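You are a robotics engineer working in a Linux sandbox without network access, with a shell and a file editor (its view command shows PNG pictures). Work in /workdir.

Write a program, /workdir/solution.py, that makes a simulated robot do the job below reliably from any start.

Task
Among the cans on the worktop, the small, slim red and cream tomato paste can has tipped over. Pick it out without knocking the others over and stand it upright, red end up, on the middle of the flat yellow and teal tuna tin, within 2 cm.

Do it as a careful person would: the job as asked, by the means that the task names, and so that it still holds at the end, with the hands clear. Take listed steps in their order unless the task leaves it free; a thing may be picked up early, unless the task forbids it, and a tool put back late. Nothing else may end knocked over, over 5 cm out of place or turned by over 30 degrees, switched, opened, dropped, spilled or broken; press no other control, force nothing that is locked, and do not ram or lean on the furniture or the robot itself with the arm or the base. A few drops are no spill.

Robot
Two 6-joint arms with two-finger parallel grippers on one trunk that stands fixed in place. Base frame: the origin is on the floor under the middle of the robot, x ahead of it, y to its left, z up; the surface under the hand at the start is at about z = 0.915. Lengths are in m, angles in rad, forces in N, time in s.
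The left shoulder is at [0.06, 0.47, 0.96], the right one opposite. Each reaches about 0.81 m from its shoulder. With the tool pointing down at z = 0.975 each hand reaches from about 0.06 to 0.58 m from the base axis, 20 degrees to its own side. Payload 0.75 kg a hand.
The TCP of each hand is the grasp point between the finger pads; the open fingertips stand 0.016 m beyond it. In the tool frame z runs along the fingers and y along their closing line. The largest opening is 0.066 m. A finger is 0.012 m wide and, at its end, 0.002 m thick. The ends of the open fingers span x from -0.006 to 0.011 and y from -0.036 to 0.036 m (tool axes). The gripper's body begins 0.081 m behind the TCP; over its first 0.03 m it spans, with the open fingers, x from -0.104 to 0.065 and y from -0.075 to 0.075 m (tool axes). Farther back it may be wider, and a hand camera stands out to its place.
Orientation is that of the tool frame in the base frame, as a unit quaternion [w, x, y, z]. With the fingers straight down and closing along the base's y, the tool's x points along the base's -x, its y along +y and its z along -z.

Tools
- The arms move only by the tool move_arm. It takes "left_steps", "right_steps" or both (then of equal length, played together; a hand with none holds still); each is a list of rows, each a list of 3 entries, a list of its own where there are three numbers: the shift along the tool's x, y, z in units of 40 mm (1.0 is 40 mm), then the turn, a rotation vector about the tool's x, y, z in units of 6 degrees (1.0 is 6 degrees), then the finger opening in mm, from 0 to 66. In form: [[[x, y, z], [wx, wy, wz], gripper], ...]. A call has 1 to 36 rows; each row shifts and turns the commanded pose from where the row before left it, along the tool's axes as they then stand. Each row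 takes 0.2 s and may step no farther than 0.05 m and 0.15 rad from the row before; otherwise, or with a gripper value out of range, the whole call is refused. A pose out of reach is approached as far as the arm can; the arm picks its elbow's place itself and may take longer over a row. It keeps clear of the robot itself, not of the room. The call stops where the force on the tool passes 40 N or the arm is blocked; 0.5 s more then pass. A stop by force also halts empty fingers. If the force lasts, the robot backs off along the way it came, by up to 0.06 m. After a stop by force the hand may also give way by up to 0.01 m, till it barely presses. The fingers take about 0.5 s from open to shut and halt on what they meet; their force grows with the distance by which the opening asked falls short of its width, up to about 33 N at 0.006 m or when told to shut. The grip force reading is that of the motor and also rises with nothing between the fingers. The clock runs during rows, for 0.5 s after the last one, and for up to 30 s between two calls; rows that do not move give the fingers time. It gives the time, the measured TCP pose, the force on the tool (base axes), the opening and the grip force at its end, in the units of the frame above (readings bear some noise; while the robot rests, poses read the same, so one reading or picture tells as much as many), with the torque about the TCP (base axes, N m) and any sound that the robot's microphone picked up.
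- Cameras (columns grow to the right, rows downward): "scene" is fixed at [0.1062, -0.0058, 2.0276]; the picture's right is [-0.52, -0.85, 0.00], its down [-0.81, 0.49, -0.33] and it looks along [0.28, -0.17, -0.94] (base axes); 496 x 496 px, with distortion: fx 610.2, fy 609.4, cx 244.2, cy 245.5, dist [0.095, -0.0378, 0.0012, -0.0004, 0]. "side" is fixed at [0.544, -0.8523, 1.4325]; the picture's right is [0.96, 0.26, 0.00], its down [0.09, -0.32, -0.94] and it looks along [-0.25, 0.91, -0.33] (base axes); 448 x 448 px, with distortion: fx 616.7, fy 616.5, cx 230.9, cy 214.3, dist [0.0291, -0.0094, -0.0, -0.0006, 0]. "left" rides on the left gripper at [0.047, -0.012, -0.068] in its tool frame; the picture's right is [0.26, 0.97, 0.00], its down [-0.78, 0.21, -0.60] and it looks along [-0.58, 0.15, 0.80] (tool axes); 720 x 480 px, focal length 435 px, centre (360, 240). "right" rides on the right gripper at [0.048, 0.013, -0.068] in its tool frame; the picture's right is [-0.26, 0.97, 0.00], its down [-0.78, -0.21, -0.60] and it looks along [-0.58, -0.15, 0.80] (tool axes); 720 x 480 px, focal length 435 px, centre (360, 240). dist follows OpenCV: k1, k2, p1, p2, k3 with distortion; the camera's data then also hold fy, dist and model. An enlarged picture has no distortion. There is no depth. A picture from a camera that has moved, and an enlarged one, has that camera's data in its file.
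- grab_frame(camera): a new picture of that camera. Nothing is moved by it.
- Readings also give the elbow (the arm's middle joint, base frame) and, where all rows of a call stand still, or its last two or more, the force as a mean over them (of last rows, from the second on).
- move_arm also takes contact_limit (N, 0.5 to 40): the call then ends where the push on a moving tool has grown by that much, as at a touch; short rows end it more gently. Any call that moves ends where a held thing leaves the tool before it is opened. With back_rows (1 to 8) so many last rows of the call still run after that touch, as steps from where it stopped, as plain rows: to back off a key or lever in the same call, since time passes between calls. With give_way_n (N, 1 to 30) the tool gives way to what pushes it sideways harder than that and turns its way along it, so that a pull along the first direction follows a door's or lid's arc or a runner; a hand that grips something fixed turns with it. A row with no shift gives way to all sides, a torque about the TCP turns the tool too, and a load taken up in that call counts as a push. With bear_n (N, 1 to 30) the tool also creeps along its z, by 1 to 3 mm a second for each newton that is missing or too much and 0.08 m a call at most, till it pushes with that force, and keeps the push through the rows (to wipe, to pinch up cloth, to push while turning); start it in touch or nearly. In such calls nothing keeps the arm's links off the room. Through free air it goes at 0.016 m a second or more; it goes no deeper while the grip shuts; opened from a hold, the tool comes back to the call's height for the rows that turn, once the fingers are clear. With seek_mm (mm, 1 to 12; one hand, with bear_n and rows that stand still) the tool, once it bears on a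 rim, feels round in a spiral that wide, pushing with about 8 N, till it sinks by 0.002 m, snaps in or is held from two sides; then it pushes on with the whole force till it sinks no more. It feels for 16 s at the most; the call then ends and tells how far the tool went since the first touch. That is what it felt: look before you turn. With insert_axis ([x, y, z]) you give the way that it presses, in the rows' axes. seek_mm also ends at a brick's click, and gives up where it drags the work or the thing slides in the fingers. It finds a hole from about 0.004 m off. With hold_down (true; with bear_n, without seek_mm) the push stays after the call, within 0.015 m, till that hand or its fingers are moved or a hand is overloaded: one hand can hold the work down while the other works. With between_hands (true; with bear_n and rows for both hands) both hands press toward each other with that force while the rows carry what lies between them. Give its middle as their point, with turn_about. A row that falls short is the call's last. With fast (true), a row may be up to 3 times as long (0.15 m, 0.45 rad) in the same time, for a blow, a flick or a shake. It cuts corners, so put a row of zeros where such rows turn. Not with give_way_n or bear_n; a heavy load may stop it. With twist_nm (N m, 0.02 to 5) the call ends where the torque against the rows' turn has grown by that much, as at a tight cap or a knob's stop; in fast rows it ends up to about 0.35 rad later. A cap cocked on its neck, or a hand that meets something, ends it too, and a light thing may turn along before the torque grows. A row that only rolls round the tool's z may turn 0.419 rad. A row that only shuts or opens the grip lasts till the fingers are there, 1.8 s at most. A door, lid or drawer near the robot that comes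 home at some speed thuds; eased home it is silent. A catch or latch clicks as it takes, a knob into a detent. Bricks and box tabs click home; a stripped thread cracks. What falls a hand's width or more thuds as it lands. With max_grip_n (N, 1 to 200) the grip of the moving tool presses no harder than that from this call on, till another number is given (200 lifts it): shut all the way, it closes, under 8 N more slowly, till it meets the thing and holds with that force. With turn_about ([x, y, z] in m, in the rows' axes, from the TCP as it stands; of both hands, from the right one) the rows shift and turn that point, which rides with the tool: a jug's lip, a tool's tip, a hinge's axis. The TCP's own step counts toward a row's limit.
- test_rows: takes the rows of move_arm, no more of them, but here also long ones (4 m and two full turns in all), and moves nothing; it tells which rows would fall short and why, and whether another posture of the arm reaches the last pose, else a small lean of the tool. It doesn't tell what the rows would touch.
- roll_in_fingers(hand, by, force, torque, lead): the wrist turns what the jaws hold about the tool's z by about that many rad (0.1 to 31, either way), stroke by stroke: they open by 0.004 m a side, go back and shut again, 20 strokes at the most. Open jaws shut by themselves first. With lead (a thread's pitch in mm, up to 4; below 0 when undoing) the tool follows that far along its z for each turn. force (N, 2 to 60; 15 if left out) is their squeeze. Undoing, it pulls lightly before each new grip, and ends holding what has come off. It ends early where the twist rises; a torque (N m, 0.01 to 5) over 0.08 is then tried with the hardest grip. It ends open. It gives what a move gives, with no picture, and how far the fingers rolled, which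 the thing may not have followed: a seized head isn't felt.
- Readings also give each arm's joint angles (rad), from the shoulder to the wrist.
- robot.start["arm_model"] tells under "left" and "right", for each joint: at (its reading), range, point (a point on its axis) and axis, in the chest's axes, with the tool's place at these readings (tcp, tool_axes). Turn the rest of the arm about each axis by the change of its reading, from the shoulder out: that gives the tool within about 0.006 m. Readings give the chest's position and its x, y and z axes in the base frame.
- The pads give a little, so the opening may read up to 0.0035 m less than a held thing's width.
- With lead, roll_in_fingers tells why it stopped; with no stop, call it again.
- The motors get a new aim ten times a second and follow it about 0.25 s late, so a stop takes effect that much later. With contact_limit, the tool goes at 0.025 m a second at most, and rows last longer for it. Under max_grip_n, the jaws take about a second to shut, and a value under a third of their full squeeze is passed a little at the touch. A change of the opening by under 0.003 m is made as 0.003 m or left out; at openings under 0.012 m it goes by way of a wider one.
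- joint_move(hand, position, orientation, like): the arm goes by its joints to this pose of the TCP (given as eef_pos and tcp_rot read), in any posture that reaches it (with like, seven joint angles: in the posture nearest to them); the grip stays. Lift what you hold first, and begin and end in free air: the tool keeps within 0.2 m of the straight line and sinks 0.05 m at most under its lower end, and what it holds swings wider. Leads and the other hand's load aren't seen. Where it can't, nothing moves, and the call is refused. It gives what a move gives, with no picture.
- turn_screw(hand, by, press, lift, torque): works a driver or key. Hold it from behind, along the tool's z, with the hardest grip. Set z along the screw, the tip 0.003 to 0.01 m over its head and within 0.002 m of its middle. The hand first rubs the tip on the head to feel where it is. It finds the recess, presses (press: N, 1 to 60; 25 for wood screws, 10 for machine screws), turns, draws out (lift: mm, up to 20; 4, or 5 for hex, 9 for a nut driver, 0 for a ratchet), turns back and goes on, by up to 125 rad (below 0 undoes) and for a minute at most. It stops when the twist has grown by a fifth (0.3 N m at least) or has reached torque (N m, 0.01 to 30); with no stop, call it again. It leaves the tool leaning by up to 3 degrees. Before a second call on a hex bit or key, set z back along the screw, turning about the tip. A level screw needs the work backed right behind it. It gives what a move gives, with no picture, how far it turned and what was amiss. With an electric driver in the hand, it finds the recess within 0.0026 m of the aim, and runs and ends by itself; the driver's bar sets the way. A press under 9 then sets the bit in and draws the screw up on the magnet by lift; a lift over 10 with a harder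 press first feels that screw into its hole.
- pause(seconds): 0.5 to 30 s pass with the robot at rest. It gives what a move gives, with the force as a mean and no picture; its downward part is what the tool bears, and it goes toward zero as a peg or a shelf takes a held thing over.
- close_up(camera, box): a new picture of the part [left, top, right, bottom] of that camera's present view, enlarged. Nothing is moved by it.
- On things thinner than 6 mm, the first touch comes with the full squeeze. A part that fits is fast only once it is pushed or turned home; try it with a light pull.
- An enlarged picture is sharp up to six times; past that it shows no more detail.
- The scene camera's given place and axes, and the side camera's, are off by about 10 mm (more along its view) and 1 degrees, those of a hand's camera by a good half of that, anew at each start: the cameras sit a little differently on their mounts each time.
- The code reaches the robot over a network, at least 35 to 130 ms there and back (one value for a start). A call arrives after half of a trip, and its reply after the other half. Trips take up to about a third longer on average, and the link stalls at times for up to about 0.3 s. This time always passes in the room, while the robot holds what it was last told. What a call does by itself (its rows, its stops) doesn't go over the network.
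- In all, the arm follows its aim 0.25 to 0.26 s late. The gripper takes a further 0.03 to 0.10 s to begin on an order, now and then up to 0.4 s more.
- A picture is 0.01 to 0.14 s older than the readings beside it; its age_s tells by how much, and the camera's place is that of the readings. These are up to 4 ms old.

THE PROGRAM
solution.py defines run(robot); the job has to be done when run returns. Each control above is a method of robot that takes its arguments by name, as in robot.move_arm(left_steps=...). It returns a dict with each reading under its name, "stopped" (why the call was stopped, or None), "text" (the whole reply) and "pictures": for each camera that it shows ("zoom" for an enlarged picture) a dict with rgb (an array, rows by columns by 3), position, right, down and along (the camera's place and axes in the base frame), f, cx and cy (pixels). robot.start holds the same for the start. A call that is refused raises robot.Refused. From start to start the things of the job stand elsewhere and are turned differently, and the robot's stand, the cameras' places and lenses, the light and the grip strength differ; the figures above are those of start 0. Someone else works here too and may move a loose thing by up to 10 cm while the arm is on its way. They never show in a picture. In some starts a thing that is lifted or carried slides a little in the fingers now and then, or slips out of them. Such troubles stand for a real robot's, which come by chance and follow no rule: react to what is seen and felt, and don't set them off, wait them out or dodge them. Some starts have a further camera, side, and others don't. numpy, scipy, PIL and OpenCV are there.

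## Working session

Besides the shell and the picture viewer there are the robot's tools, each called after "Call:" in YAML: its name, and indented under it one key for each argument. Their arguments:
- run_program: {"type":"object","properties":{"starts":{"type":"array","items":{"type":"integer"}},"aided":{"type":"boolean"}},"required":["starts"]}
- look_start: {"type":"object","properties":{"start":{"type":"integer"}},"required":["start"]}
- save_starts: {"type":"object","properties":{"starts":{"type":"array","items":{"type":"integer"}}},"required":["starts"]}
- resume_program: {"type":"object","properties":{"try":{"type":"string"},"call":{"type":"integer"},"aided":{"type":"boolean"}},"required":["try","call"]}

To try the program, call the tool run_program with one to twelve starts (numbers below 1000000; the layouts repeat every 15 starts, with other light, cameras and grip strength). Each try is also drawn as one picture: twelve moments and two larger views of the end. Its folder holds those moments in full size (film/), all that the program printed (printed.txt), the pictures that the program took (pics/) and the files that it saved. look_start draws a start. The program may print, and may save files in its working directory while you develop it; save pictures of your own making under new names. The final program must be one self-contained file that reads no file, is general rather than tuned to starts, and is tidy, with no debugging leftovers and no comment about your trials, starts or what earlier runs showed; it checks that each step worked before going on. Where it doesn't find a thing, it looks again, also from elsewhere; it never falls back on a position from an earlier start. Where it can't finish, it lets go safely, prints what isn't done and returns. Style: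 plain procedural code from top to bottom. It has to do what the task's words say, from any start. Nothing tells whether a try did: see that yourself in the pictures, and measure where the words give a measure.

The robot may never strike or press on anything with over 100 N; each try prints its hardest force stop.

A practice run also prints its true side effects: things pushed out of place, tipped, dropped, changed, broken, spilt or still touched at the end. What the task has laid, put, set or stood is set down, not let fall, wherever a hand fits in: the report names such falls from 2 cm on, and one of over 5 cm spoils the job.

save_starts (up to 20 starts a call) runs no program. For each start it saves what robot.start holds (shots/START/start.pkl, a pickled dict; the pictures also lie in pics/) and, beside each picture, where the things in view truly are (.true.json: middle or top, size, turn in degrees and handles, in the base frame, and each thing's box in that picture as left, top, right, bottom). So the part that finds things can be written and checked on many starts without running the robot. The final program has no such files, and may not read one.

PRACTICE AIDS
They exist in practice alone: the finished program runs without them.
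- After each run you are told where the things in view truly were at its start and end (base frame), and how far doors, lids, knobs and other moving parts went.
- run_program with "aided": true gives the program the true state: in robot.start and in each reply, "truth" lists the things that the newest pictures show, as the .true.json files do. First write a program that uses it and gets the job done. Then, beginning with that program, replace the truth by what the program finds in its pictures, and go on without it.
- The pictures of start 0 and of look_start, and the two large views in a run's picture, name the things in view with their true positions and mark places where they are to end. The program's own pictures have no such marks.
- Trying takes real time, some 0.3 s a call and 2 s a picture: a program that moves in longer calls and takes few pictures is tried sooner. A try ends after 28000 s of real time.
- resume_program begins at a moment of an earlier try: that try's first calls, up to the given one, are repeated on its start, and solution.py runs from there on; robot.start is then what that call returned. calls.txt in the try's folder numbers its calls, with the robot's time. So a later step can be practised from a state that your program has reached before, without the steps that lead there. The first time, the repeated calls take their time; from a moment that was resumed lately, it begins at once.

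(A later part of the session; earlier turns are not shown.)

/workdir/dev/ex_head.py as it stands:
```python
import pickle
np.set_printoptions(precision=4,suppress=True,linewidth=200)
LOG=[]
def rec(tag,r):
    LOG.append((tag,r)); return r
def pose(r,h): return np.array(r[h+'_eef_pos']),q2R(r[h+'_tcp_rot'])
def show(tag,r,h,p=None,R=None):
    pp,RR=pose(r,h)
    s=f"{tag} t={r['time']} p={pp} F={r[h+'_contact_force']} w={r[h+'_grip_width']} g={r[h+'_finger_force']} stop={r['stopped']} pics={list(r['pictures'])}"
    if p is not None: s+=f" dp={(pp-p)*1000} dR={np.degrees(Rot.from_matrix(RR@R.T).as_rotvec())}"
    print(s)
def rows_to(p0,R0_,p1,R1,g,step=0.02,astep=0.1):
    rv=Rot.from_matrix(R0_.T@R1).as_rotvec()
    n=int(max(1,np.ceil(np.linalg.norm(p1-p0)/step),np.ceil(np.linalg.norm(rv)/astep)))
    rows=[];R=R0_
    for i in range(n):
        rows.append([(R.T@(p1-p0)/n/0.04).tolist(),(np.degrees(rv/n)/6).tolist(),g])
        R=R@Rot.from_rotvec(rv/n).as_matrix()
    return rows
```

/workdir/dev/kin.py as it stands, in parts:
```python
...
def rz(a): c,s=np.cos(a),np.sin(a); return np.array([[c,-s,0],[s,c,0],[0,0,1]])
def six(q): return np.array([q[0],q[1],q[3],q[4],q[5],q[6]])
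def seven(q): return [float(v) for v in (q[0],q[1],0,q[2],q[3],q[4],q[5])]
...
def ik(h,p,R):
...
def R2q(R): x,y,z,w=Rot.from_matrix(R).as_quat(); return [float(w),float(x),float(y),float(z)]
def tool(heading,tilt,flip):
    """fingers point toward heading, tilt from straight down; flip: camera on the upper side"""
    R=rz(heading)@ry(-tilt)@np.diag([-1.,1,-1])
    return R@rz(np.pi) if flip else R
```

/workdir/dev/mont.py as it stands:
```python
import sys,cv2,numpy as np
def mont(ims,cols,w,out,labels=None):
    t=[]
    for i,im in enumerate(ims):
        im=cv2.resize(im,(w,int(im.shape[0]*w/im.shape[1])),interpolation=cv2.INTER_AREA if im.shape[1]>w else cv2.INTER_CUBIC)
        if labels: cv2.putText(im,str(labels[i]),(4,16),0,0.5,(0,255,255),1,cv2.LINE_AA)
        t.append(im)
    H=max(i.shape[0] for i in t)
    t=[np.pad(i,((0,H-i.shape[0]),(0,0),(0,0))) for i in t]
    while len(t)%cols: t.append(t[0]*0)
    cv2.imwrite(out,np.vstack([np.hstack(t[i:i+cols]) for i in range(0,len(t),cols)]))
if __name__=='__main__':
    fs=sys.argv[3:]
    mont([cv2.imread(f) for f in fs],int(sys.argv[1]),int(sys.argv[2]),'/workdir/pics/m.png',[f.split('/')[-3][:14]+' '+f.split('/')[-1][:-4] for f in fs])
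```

View /workdir/pics/m.png

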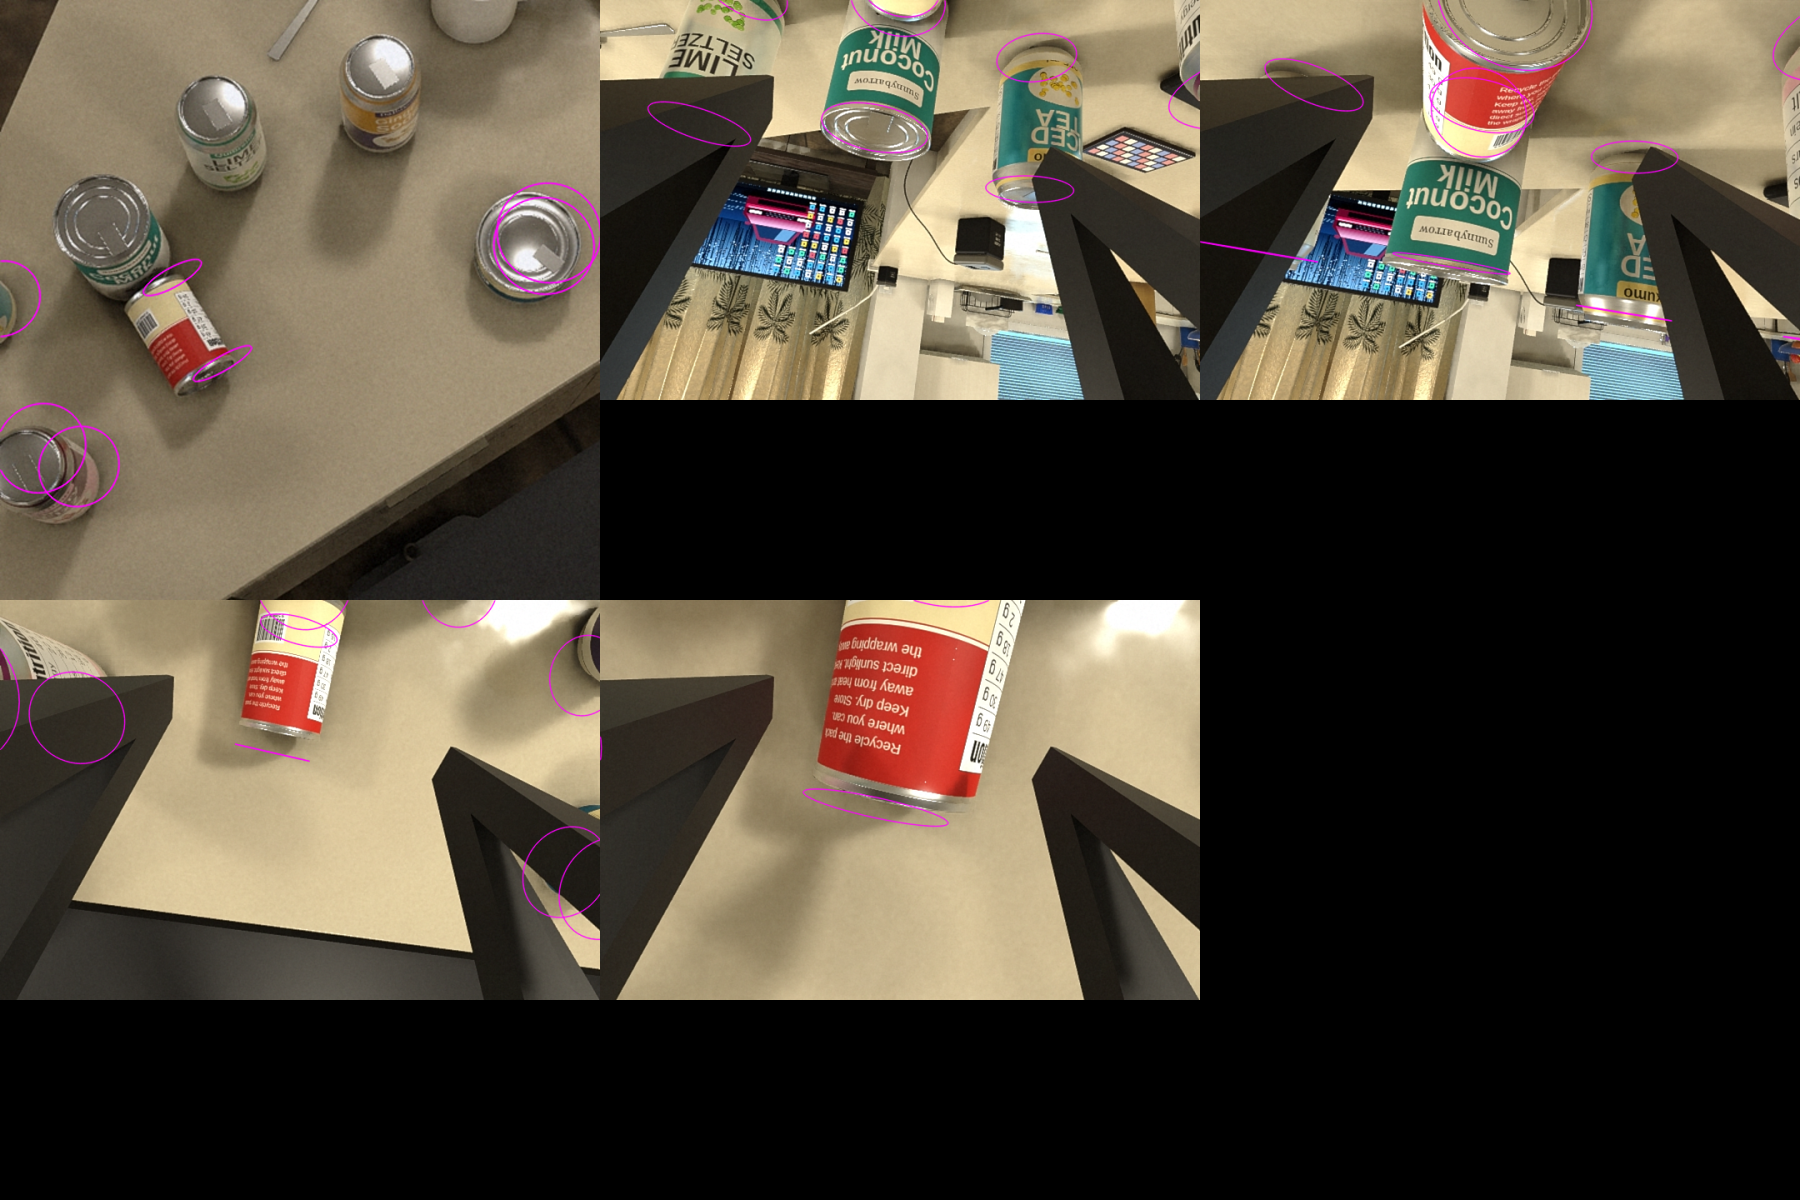

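View /workdir/pics/m2.png

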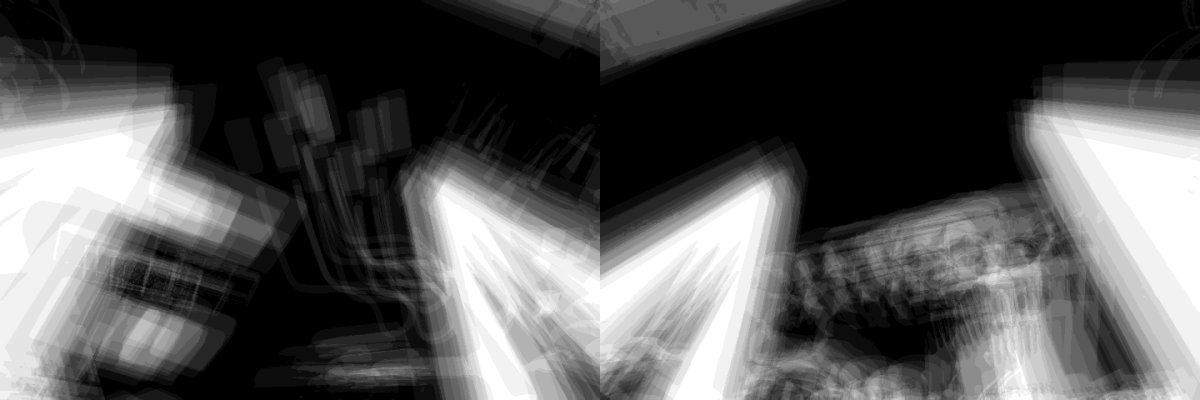

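```bash
cd /workdir && cat > dev/ex2.py <<'EOF'
def zoom(robot,cam,P,half):
    pic=robot.start['pictures'][cam]
    d=np.array(P)-pic['position']; z=d@pic['along']
    u=pic['cx']+pic['f']*d@pic['right']/z; v=pic['cy']+pic['f']*d@pic['down']/z
    w=pic['f']*half/z
    n=pic['rgb'].shape[0]
    u=np.clip(u,w,n-w); v=np.clip(v,w,n-w)
    return robot.close_up(camera=cam,box=[int(u-w),int(v-w),int(u+w),int(v+w)])
def run(robot):
    s=robot.start; rng=np.random.default_rng(1)
    T={t['name']:t for t in s['truth']}
    rec('tin',zoom(robot,'scene',T['tuna can']['centre'],0.09))
    rec('can',zoom(robot,'scene',T['tomato paste can']['centre'],0.09))
    D=[]
    h='left'
    p,R=pose(s,h)
    for (p1,R1) in [(np.array([0.36,0.08,1.15]),tool(-0.9,np.radians(45),0)),(np.array([0.40,0.02,1.15]),tool(0,np.radians(30),1))]:
        if len(D)==0:
            r=robot.move_arm(left_steps=rows_to(p,R,p1,R1,66,0.03)); 
        else:
            r=robot.joint_move(hand=h,position=p1.tolist(),orientation=R2q(R1),like=seven(ik(h,p1,R1)[0]))
        p,R=p1,R1; show('go',r,h,p,R); D.append((p,R,r))
        for k in range(24):
            sc=[0.02,0.006,0.01][k%3]
            p2=p1+rng.normal(size=3)*sc; R2=Rot.from_rotvec(rng.normal(size=3)*sc*2).as_matrix()@R1
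            r=robot.move_arm(left_steps=rows_to(p,R,p2,R2,66,0.01)); p,R=p2,R2; D.append((p,R,r))
    r=robot.joint_move(hand=h,position=[0.3,0.4,1.16],orientation=[0,0,1,0],like=s['left_joint angles'])
    h='right'
    for k,roll in enumerate([0,np.pi/2]):
        R=tool(0.26,np.radians(90),0)@rz(roll); p=np.array([0.44,-0.15,1.25])
        r=robot.joint_move(hand=h,position=p.tolist(),orientation=R2q(R),like=seven(ik(h,p,R)[0])); show('jm',r,h,p,R)
        rec('grip%d'%k,r)
        rec('grip%d'%k,zoom(robot,'side',p-R[:,2]*0.1,0.15))
        rec('grip%d'%k,zoom(robot,'scene',p-R[:,2]*0.1,0.15))
    pickle.dump((LOG,D),open('log.pkl','wb'))
EOF
cat dev/kin.py dev/ex_head.py dev/ex2.py > solution.py
```

```text
(no output)
```

Call:
run_program:
  starts: [0]

```text
start 0: the program crashed; ended at 0 s after 0 calls; force stops 0; side effects: none; picture: runs/004_start0/film.png
truly, at the start (base frame, m): tomato paste can middle [0.48, 0.006, 0.942], turned -90.0 degrees; tuna can middle [0.464, -0.099, 0.935], turned 79.0 degrees; buckle middle [0.425, 0.455, 0.92], turned -60.0 degrees; brass key middle [0.392, 0.554, 0.916], turned to -0.0 degrees (shut -70.0, open 70.0); steel key middle [0.428, 0.532, 0.916], turned to -0.0 degrees (shut -70.0, open 70.0); house keys middle [0.42, 0.56, 0.916], turned -100.0 degrees; gum pack flap middle [0.411, 0.647, 0.939], turned to -0.0 degrees (shut 0.0, open 150.0); gum pack middle [0.411, 0.665, 0.932], turned -98.0 degrees; dark coffee pod middle [0.589, -0.508, 0.939], turned -73.0 degrees; coffee maker brew button middle [0.659, -0.534, 1.111], slid to -0.0 (shut 0.0, open 0.002); mild coffee pod middle [0.588, -0.564, 0.939], turned -102.0 degrees; phone middle [0.55, 0.32, 0.92], turned -12.0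 degrees; memory stick middle [0.507, 0.67, 0.919], turned -125.0 degrees; white mug middle [0.601, -0.386, 0.961], turned -120.0 degrees; cherry fizz can middle [0.43, 0.15, 0.976], turned -90.0 degrees; coffee pod tray middle [0.59, -0.57, 0.926], turned -90.0 degrees
truly, at the end (base frame, m): tomato paste can middle [0.48, 0.006, 0.942], turned -90.0 degrees; tuna can middle [0.464, -0.099, 0.935], turned 79.0 degrees; buckle middle [0.425, 0.455, 0.92], turned -60.0 degrees; brass key middle [0.392, 0.554, 0.916], turned to -0.0 degrees (shut -70.0, open 70.0); steel key middle [0.428, 0.532, 0.916], turned to -0.0 degrees (shut -70.0, open 70.0); house keys middle [0.42, 0.56, 0.916], turned -100.0 degrees; gum pack flap middle [0.411, 0.647, 0.939], turned to -0.0 degrees (shut 0.0, open 150.0); gum pack middle [0.411, 0.665, 0.932], turned -98.0 degrees; dark coffee pod middle [0.589, -0.508, 0.939], turned -73.0 degrees; coffee maker brew button middle [0.659, -0.534, 1.111], slid to -0.0 (shut 0.0, open 0.002); mild coffee pod middle [0.588, -0.564, 0.939], turned -102.0 degrees; phone middle [0.55, 0.32, 0.92], turned -12.0 degrees; memory stick middle [0.507, 0.67, 0.919], turned -125.0 degrees; white mug middle [0.601, -0.386, 0.961], turned -120.0 degrees; cherry fizz can middle [0.43, 0.15, 0.976], turned -90.0 degrees; coffee pod tray middle [0.59, -0.57, 0.926], turned -90.0 degrees
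truly, parts that move: brass key turns from -70 (shut) to 70 (open) degrees: -0 at the start, -0 to -0 on the way, -0 at the end; steel key turns from -70 (shut) to 70 (open) degrees: -0 at the start, -0 to -0 on the way, -0 at the end; gum pack flap turns from 0 (shut) to 150 (open) degrees: -0 at the start, -0 to -0 on the way, -0 at the end; coffee maker brew button slides from 0 (shut) to 2 (open) mm: -0 at the start, -0 to -0 on the way, -0 at the end
Traceback (most recent call last):
  File "solution.py", line 70, in run
    T={t['name']:t for t in s['truth']}
                            ~^^^^^^^^^
KeyError: 'truth'
```

Call:
run_program:
  starts: [0]
  aided: true

```text
start 0: the program crashed; ended at 32 s after 27 calls; force stops 0; side effects: none; picture: runs/005_start0/film.png
truly, at the start (base frame, m): tomato paste can middle [0.48, 0.006, 0.942], turned -90.0 degrees; tuna can middle [0.464, -0.099, 0.935], turned 79.0 degrees; buckle middle [0.425, 0.455, 0.92], turned -60.0 degrees; brass key middle [0.392, 0.554, 0.916], turned to -0.0 degrees (shut -70.0, open 70.0); steel key middle [0.428, 0.532, 0.916], turned to -0.0 degrees (shut -70.0, open 70.0); house keys middle [0.42, 0.56, 0.916], turned -100.0 degrees; gum pack flap middle [0.411, 0.647, 0.939], turned to -0.0 degrees (shut 0.0, open 150.0); gum pack middle [0.411, 0.665, 0.932], turned -98.0 degrees; dark coffee pod middle [0.589, -0.508, 0.939], turned -73.0 degrees; coffee maker brew button middle [0.659, -0.534, 1.111], slid to -0.0 (shut 0.0, open 0.002); mild coffee pod middle [0.588, -0.564, 0.939], turned -102.0 degrees; phone middle [0.55, 0.32, 0.92], turned -12.0 degrees; memory stick middle [0.507, 0.67, 0.919], turned -125.0 degrees; white mug middle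 [0.601, -0.386, 0.961], turned -120.0 degrees; cherry fizz can middle [0.43, 0.15, 0.976], turned -90.0 degrees; coffee pod tray middle [0.59, -0.57, 0.926], turned -90.0 degrees
truly, at the end (base frame, m): tomato paste can middle [0.48, 0.006, 0.942], turned -90.0 degrees; tuna can middle [0.464, -0.099, 0.935], turned 79.0 degrees; cherry fizz can middle [0.43, 0.15, 0.976], turned -90.0 degrees; coconut milk can middle [0.57, 0.01, 0.97], turned -90.0 degrees; iced tea can middle [0.59, 0.14, 0.976], turned -90.0 degrees; lime seltzer can middle [0.6, -0.11, 0.976], turned -90.0 degrees; dark coffee pod middle [0.589, -0.508, 0.939], turned -73.0 degrees; coffee maker brew button middle [0.659, -0.534, 1.111], slid to -0.0 (shut 0.0, open 0.002); mild coffee pod middle [0.588, -0.564, 0.939], turned -102.0 degrees; white mug middle [0.601, -0.386, 0.961], turned -120.0 degrees; phone middle [0.55, 0.32, 0.92], turned -12.0 degrees; coffee pod tray middle [0.59, -0.57, 0.926], turned -90.0 degrees; decaf coffee pod middle [0.586, -0.62, 0.939], turned -96.0 degrees; ginger soda can middle [0.56, -0.24, 0.976], turned -90.0 degrees; coffee maker lid middle [0.729, -0.49, 1.141], turned to -0.0 degrees (shut 0.0, open 85.0); buckle middle [0.425, 0.455, 0.92], turned -60.0 degrees
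truly, parts that move: brass key turns from -70 (shut) to 70 (open) degrees: -0 at the start, -0 to -0 on the way, -0 at the end; steel key turns from -70 (shut) to 70 (open) degrees: -0 at the start, -0 to -0 on the way, -0 at the end; gum pack flap turns from 0 (shut) to 150 (open) degrees: -0 at the start, -0 to -0 on the way, -0 at the end; coffee maker brew button slides from 0 (shut) to 2 (open) mm: -0 at the start, -0 to -0 on the way, -0 at the end; coffee maker lid turns from 0 (shut) to 85 (open) degrees: -0 at the start, -0 to -0 on the way, -0 at the end; bar top drawer slides from 0 (shut) to 210 (open) mm: 0 at the start, 0 to 0 on the way, 0 at the end
go t=3.5 p=[0.3574 0.0851 1.1461] F=[-7.7, 11.8, -8.2] w=0.066 g=0.1 stop=None pics=[] dp=[-2.6  5.1 -3.9] dR=[1.2632 0.1977 0.3003]
Traceback (most recent call last):
  File "solution.py", line 80, in run
    r=robot.joint_move(hand=h,position=p1.tolist(),orientation=R2q(R1),like=seven(ik(h,p1,R1)[0]))
                                                                                  ~~~~~~~~~~~^^^
IndexError: list index out of range
```

```bash
cd /workdir && sed -i 's/np.array(\[0.40,0.02,1.15\])/np.array([0.36,0.07,1.11])/' dev/ex2.py && cat dev/kin.py dev/ex_head.py dev/ex2.py > solution.py && python3 -c "
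import sys; sys.path.insert(0,'dev')
from kin import *
print(ik('left',np.array([0.36,0.07,1.11]),tool(0,np.radians(30),1)))
for roll in [0,np.pi/2]: print(ik('right',np.array([0.44,-0.15,1.25]),tool(0.26,np.radians(90),0)@rz(roll)))"
```

```text
[array([ 1.10684876,  0.32606986,  1.05026297, -0.46425448,  1.51859978,
       -2.06859973]), array([ 1.10684876,  0.32606986,  1.05026297,  2.67733817, -1.51859978,
        1.07299293])]
[array([ 0.96270016, -0.10672878,  1.72649315, -1.62852833,  0.70411434,
        1.64648112]), array([ 0.96270016, -0.10672878,  1.72649315,  1.51306432, -0.70411434,
       -1.49511153])]
[array([ 0.96270016, -0.10672878,  1.72649315,  1.51306432, -0.70411434,
        0.0756848 ])]
```

Call:
run_program:
  starts: [0]
  aided: true

```text
start 0: the program ran to its end; ended at 72 s after 59 calls; force stops 0; side effects: none; picture: runs/006_start0/film.png
truly, at the start (base frame, m): tomato paste can middle [0.48, 0.006, 0.942], turned -90.0 degrees; tuna can middle [0.464, -0.099, 0.935], turned 79.0 degrees; buckle middle [0.425, 0.455, 0.92], turned -60.0 degrees; brass key middle [0.392, 0.554, 0.916], turned to -0.0 degrees (shut -70.0, open 70.0); steel key middle [0.428, 0.532, 0.916], turned to -0.0 degrees (shut -70.0, open 70.0); house keys middle [0.42, 0.56, 0.916], turned -100.0 degrees; gum pack flap middle [0.411, 0.647, 0.939], turned to -0.0 degrees (shut 0.0, open 150.0); gum pack middle [0.411, 0.665, 0.932], turned -98.0 degrees; dark coffee pod middle [0.589, -0.508, 0.939], turned -73.0 degrees; coffee maker brew button middle [0.659, -0.534, 1.111], slid to -0.0 (shut 0.0, open 0.002); mild coffee pod middle [0.588, -0.564, 0.939], turned -102.0 degrees; phone middle [0.55, 0.32, 0.92], turned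 -12.0 degrees; memory stick middle [0.507, 0.67, 0.919], turned -125.0 degrees; white mug middle [0.601, -0.386, 0.961], turned -120.0 degrees; cherry fizz can middle [0.43, 0.15, 0.976], turned -90.0 degrees; coffee pod tray middle [0.59, -0.57, 0.926], turned -90.0 degrees
truly, at the end (base frame, m): tomato paste can middle [0.48, 0.006, 0.942], turned -90.0 degrees; tuna can middle [0.464, -0.099, 0.935], turned 79.0 degrees; buckle middle [0.425, 0.455, 0.92], turned -60.0 degrees; brass key middle [0.392, 0.554, 0.916], turned to -0.0 degrees (shut -70.0, open 70.0); steel key middle [0.428, 0.532, 0.916], turned to -0.0 degrees (shut -70.0, open 70.0); house keys middle [0.42, 0.56, 0.916], turned -100.0 degrees; ginger soda can middle [0.56, -0.24, 0.976], turned -90.0 degrees; lime seltzer can middle [0.6, -0.11, 0.976], turned -90.0 degrees; cherry fizz can middle [0.43, 0.15, 0.976], turned -90.0 degrees; coconut milk can middle [0.57, 0.01, 0.97], turned -90.0 degrees; phone middle [0.55, 0.32, 0.92], turned -12.0 degrees; gum pack flap middle [0.411, 0.647, 0.939], turned to -0.0 degrees (shut 0.0, open 150.0); gum pack middle [0.411, 0.665, 0.932], turned -98.0 degrees; white mug middle [0.601, -0.386, 0.961], turned -120.0 degrees; iced tea can middle [0.59, 0.14, 0.976], turned -90.0 degrees; memory stick middle [0.507, 0.67, 0.919], turned -125.0 degrees
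truly, parts that move: brass key turns from -70 (shut) to 70 (open) degrees: -0 at the start, -0 to -0 on the way, -0 at the end; steel key turns from -70 (shut) to 70 (open) degrees: -0 at the start, -0 to -0 on the way, -0 at the end; gum pack flap turns from 0 (shut) to 150 (open) degrees: -0 at the start, -0 to -0 on the way, -0 at the end; coffee maker brew button slides from 0 (shut) to 2 (open) mm: -0 at the start, -0 to -0 on the way, -0 at the end; coffee maker lid turns from 0 (shut) to 85 (open) degrees: -0 at the start, -0 to -0 on the way, -0 at the end; bar top drawer slides from 0 (shut) to 210 (open) mm: 0 at the start, 0 to 0 on the way, 0 at the end
go t=3.6 p=[0.3572 0.0836 1.1461] F=[-7.7, 12.0, -8.1] w=0.066 g=0.1 stop=None pics=[] dp=[-2.8  3.6 -3.9] dR=[1.0331 0.3089 0.3167]
go t=33.7 p=[0.3599 0.0713 1.1029] F=[-8.5, 19.4, -11.3] w=0.066 g=0.1 stop=None pics=[] dp=[-0.1  1.3 -7.1] dR=[0.4942 0.5654 0.3697]
jm t=67.6 p=[ 0.4416 -0.1518  1.2481] F=[0.4, 2.1, 6.1] w=0.066 g=0.1 stop=None pics=[] dp=[ 1.6 -1.8 -1.9] dR=[ 0.0278  0.4122 -0.3554]
jm t=72.0 p=[ 0.4407 -0.1488  1.2473] F=[0.1, -0.7, 3.3] w=0.066 g=0.0 stop=None pics=[] dp=[ 0.7  1.2 -2.7] dR=[0.0345 0.1778 0.2129]
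```

```bash
cd /workdir && python3 dev/mont.py 3 480 runs/006_start0/pics/*zoom.png; cat > dev/an2.py <<'EOF'
import sys; sys.path.insert(0,'/workdir/dev')
from kin import *
import pickle
np.set_printoptions(precision=0,suppress=True,linewidth=200)
L,D=pickle.load(open('runs/006_start0/log.pkl','rb'))
prev=None
for i,(p,R,r) in enumerate(D):
    qm=six(r['left_joint angles']); qs=ik('left',p,R)
    if not qs: print('oor'); continue
    qc=min(qs,key=lambda q:np.abs(q-qm).max())
    if prev is not None and (i<14 or 24<i<39): print(i,'dcmd',(qc-prev[0])*1000,'dmeas',(qm-prev[1])*1000,'lag',(qc-qm)*1000,'dp',(np.array(r['left_eef_pos'])-p)*1000,r['left_contact_force'])
    prev=(qc,qm)
EOF
python3 dev/an2.py
```

```text
1 dcmd [-63. -36.  28.  97.  -9. -50.] dmeas [-49.  -2.  12.  77. -18. -38.] lag [-18. -28.   5.  34.  -5. -23.] dp [  0.  -6. -13.] [10.7, -14.3, 8.9]
2 dcmd [  68.   22.  -21. -109.   19.   64.] dmeas [ 53.   0.  -3. -86.  13.  47.] lag [ -3.  -6. -13.  11.   1.  -6.] dp [-0.  1. -9.] [-5.6, 7.6, -9.0]
3 dcmd [ 15.   7.  12.  -7. -12.   4.] dmeas [13.  0.  0. -7. -2.  2.] lag [-1.  1. -1. 11. -9. -4.] dp [-0.  2. -1.] [-0.6, 3.6, 0.7]
4 dcmd [ 21.   2. -25.  -9.  37.  91.] dmeas [ 21.   2. -14.  -7.  28.  80.] lag [ -1.   1. -12.   9.   0.   6.] dp [-0.  2. -4.] [-7.8, 12.3, -9.7]
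5 dcmd [ 14.   2.  14. -21. -40. -32.] dmeas [ 13.   1.   0. -17. -32. -21.] lag [ 1.  2.  1.  5. -8. -5.] dp [0. 2. 0.] [0.0, 2.7, 2.5]
6 dcmd [ -72.   98. -130.   40.   72.  -84.] dmeas [ -65.  102. -126.   31.   72.  -85.] lag [-6. -2. -3. 13. -8. -4.] dp [-1.  1. -3.] [-11.1, 12.6, -10.9]
7 dcmd [ 98. -36.  53. -80. -78.  73.] dmeas [ 93.  -4.  44. -78. -79.  73.] lag [ -1. -34.   6.  11.  -7.  -3.] dp [  5.  -4. -16.] [10.4, -16.3, 8.4]
8 dcmd [-73. -45.  54.  88.  13. -62.] dmeas [-62. -47.  56.  78.   7. -54.] lag [-12. -32.   4.  20.  -0. -12.] dp [  1.  -6. -14.] [11.0, -14.9, 7.3]
9 dcmd [-50. -27.  21.  70.   1. -67.] dmeas [-48. -30.  22.  68.   4. -61.] lag [-15. -28.   3.  22.  -3. -18.] dp [  1.  -6. -13.] [9.6, -15.6, 7.1]
10 dcmd [  49.   99. -157.  -96.   30.   49.] dmeas [  38.   68. -143.  -82.   30.   33.] lag [ -4.   2. -11.   8.  -3.  -2.] dp [-2.  1. -4.] [-9.1, 14.1, -10.7]
11 dcmd [-17. -97. 188.  52. -69.  -4.] dmeas [-10. -64. 171.  42. -67.   5.] lag [-11. -31.   6.  18.  -5. -11.] dp [  1.  -6. -13.] [10.1, -16.3, 6.8]
12 dcmd [-18.   1.  22.  23.   6. -24.] dmeas [-16.  -2.  21.  19.   2. -22.] lag [-12. -28.   6.  22.  -1. -12.] dp [  1.  -6. -11.] [7.1, -11.5, 2.8]
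13 dcmd [ 28. -51. -14. -23.  66. -37.] dmeas [ 19. -47.  -3. -17.  72. -37.] lag [ -3. -32.  -5.  16.  -7. -12.] dp [  3.  -3. -18.] [3.4, -3.1, -5.2]
25 dcmd [  160.   312.  -426.  -406.   629. -2125.] dmeas [  157.   314.  -418.  -391.   627. -2120.] lag [  2.  -4. -16.  -3.   4.  -8.] dp [-0.  1. -7.] [-8.5, 19.4, -11.3]
26 dcmd [-17.  48. -62.  19.   4. -71.] dmeas [-12.  49. -64.  14.   9. -77.] lag [ -3.  -5. -14.   1.  -2.  -1.] dp [-2.  0. -8.] [-11.3, 20.7, -10.7]
27 dcmd [ 13. -31.  60. -22. -21.  96.] dmeas [  3.   0.  45. -14. -21.  85.] lag [  6. -37.   1.  -7.  -1.   9.] dp [  3.  -3. -18.] [10.2, -18.5, 8.6]
28 dcmd [ 20. -52. 121.  14. -46.  20.] dmeas [ 25. -49. 129.   7. -49.  30.] lag [  1. -39.  -6.   0.   2.  -0.] dp [  2.  -3. -21.] [10.5, -21.4, 7.1]
29 dcmd [ -17.   65. -237.   44.  205.  -90.] dmeas [ -13.   31. -225.   42.  199.  -85.] lag [ -3.  -6. -19.   2.   8.  -5.] dp [-1. -1. -8.] [-10.5, 20.6, -14.0]
30 dcmd [  10.  -32.  123.  -58. -140.   54.] dmeas [   0.   -1.   96.  -47. -128.   40.] lag [  7. -37.   9.  -9.  -4.   9.] dp [  3.  -3. -16.] [9.1, -16.6, 9.5]
31 dcmd [ 11. -62. 106.  12. -37.  62.] dmeas [ 14. -49. 103.   3. -31.  66.] lag [  5. -50.  12.   0.  -9.   5.] dp [  5.  -4. -20.] [10.1, -20.6, 9.0]
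32 dcmd [ -38.  131. -159.  -15.   93. -176.] dmeas [ -31.   78. -122.  -10.   73. -167.] lag [ -2.   3. -25.  -5.  11.  -4.] dp [-2.  1. -7.] [-10.6, 19.8, -11.1]
33 dcmd [ 31. -79. 100.  -7. -84. 146.] dmeas [ 26. -33.  75.  -5. -68. 137.] lag [  2. -43.   0.  -6.  -5.   5.] dp [  2.  -3. -22.] [12.0, -21.3, 8.6]
34 dcmd [ -17.  134. -253.   47.   81.  -62.] dmeas [ -12.   96. -237.   38.   75.  -55.] lag [ -3.  -4. -16.   3.   2.  -2.] dp [-1.  0. -7.] [-11.7, 22.9, -13.6]
35 dcmd [  32.  134. -333. -133.  241. -130.] dmeas [  24.  124. -316. -122.  229. -124.] lag [  5.   5. -34.  -8.  13.  -8.] dp [ 1.  0. -7.] [-11.1, 26.2, -17.9]
36 dcmd [ -11. -259.  570.   76. -309.  165.] dmeas [  -5. -213.  537.   68. -293.  155.] lag [ -1. -41.  -1.  -0.  -3.   3.] dp [  1.  -4. -21.] [10.9, -23.4, 8.6]
37 dcmd [-23.  19. -50.  33. -13. -36.] dmeas [-19.  -2. -33.  28. -14. -30.] lag [ -5. -20. -17.   5.  -2.  -3.] dp [ -2.  -1. -16.] [-5.4, 8.9, -8.0]
38 dcmd [ 36. -12.  36. -35.  25.  83.] dmeas [ 28.   0.  14. -30.  19.  74.] lag [  3. -32.   4.  -1.   4.   6.] dp [  3.  -4. -14.] [8.8, -16.9, 6.4]
```

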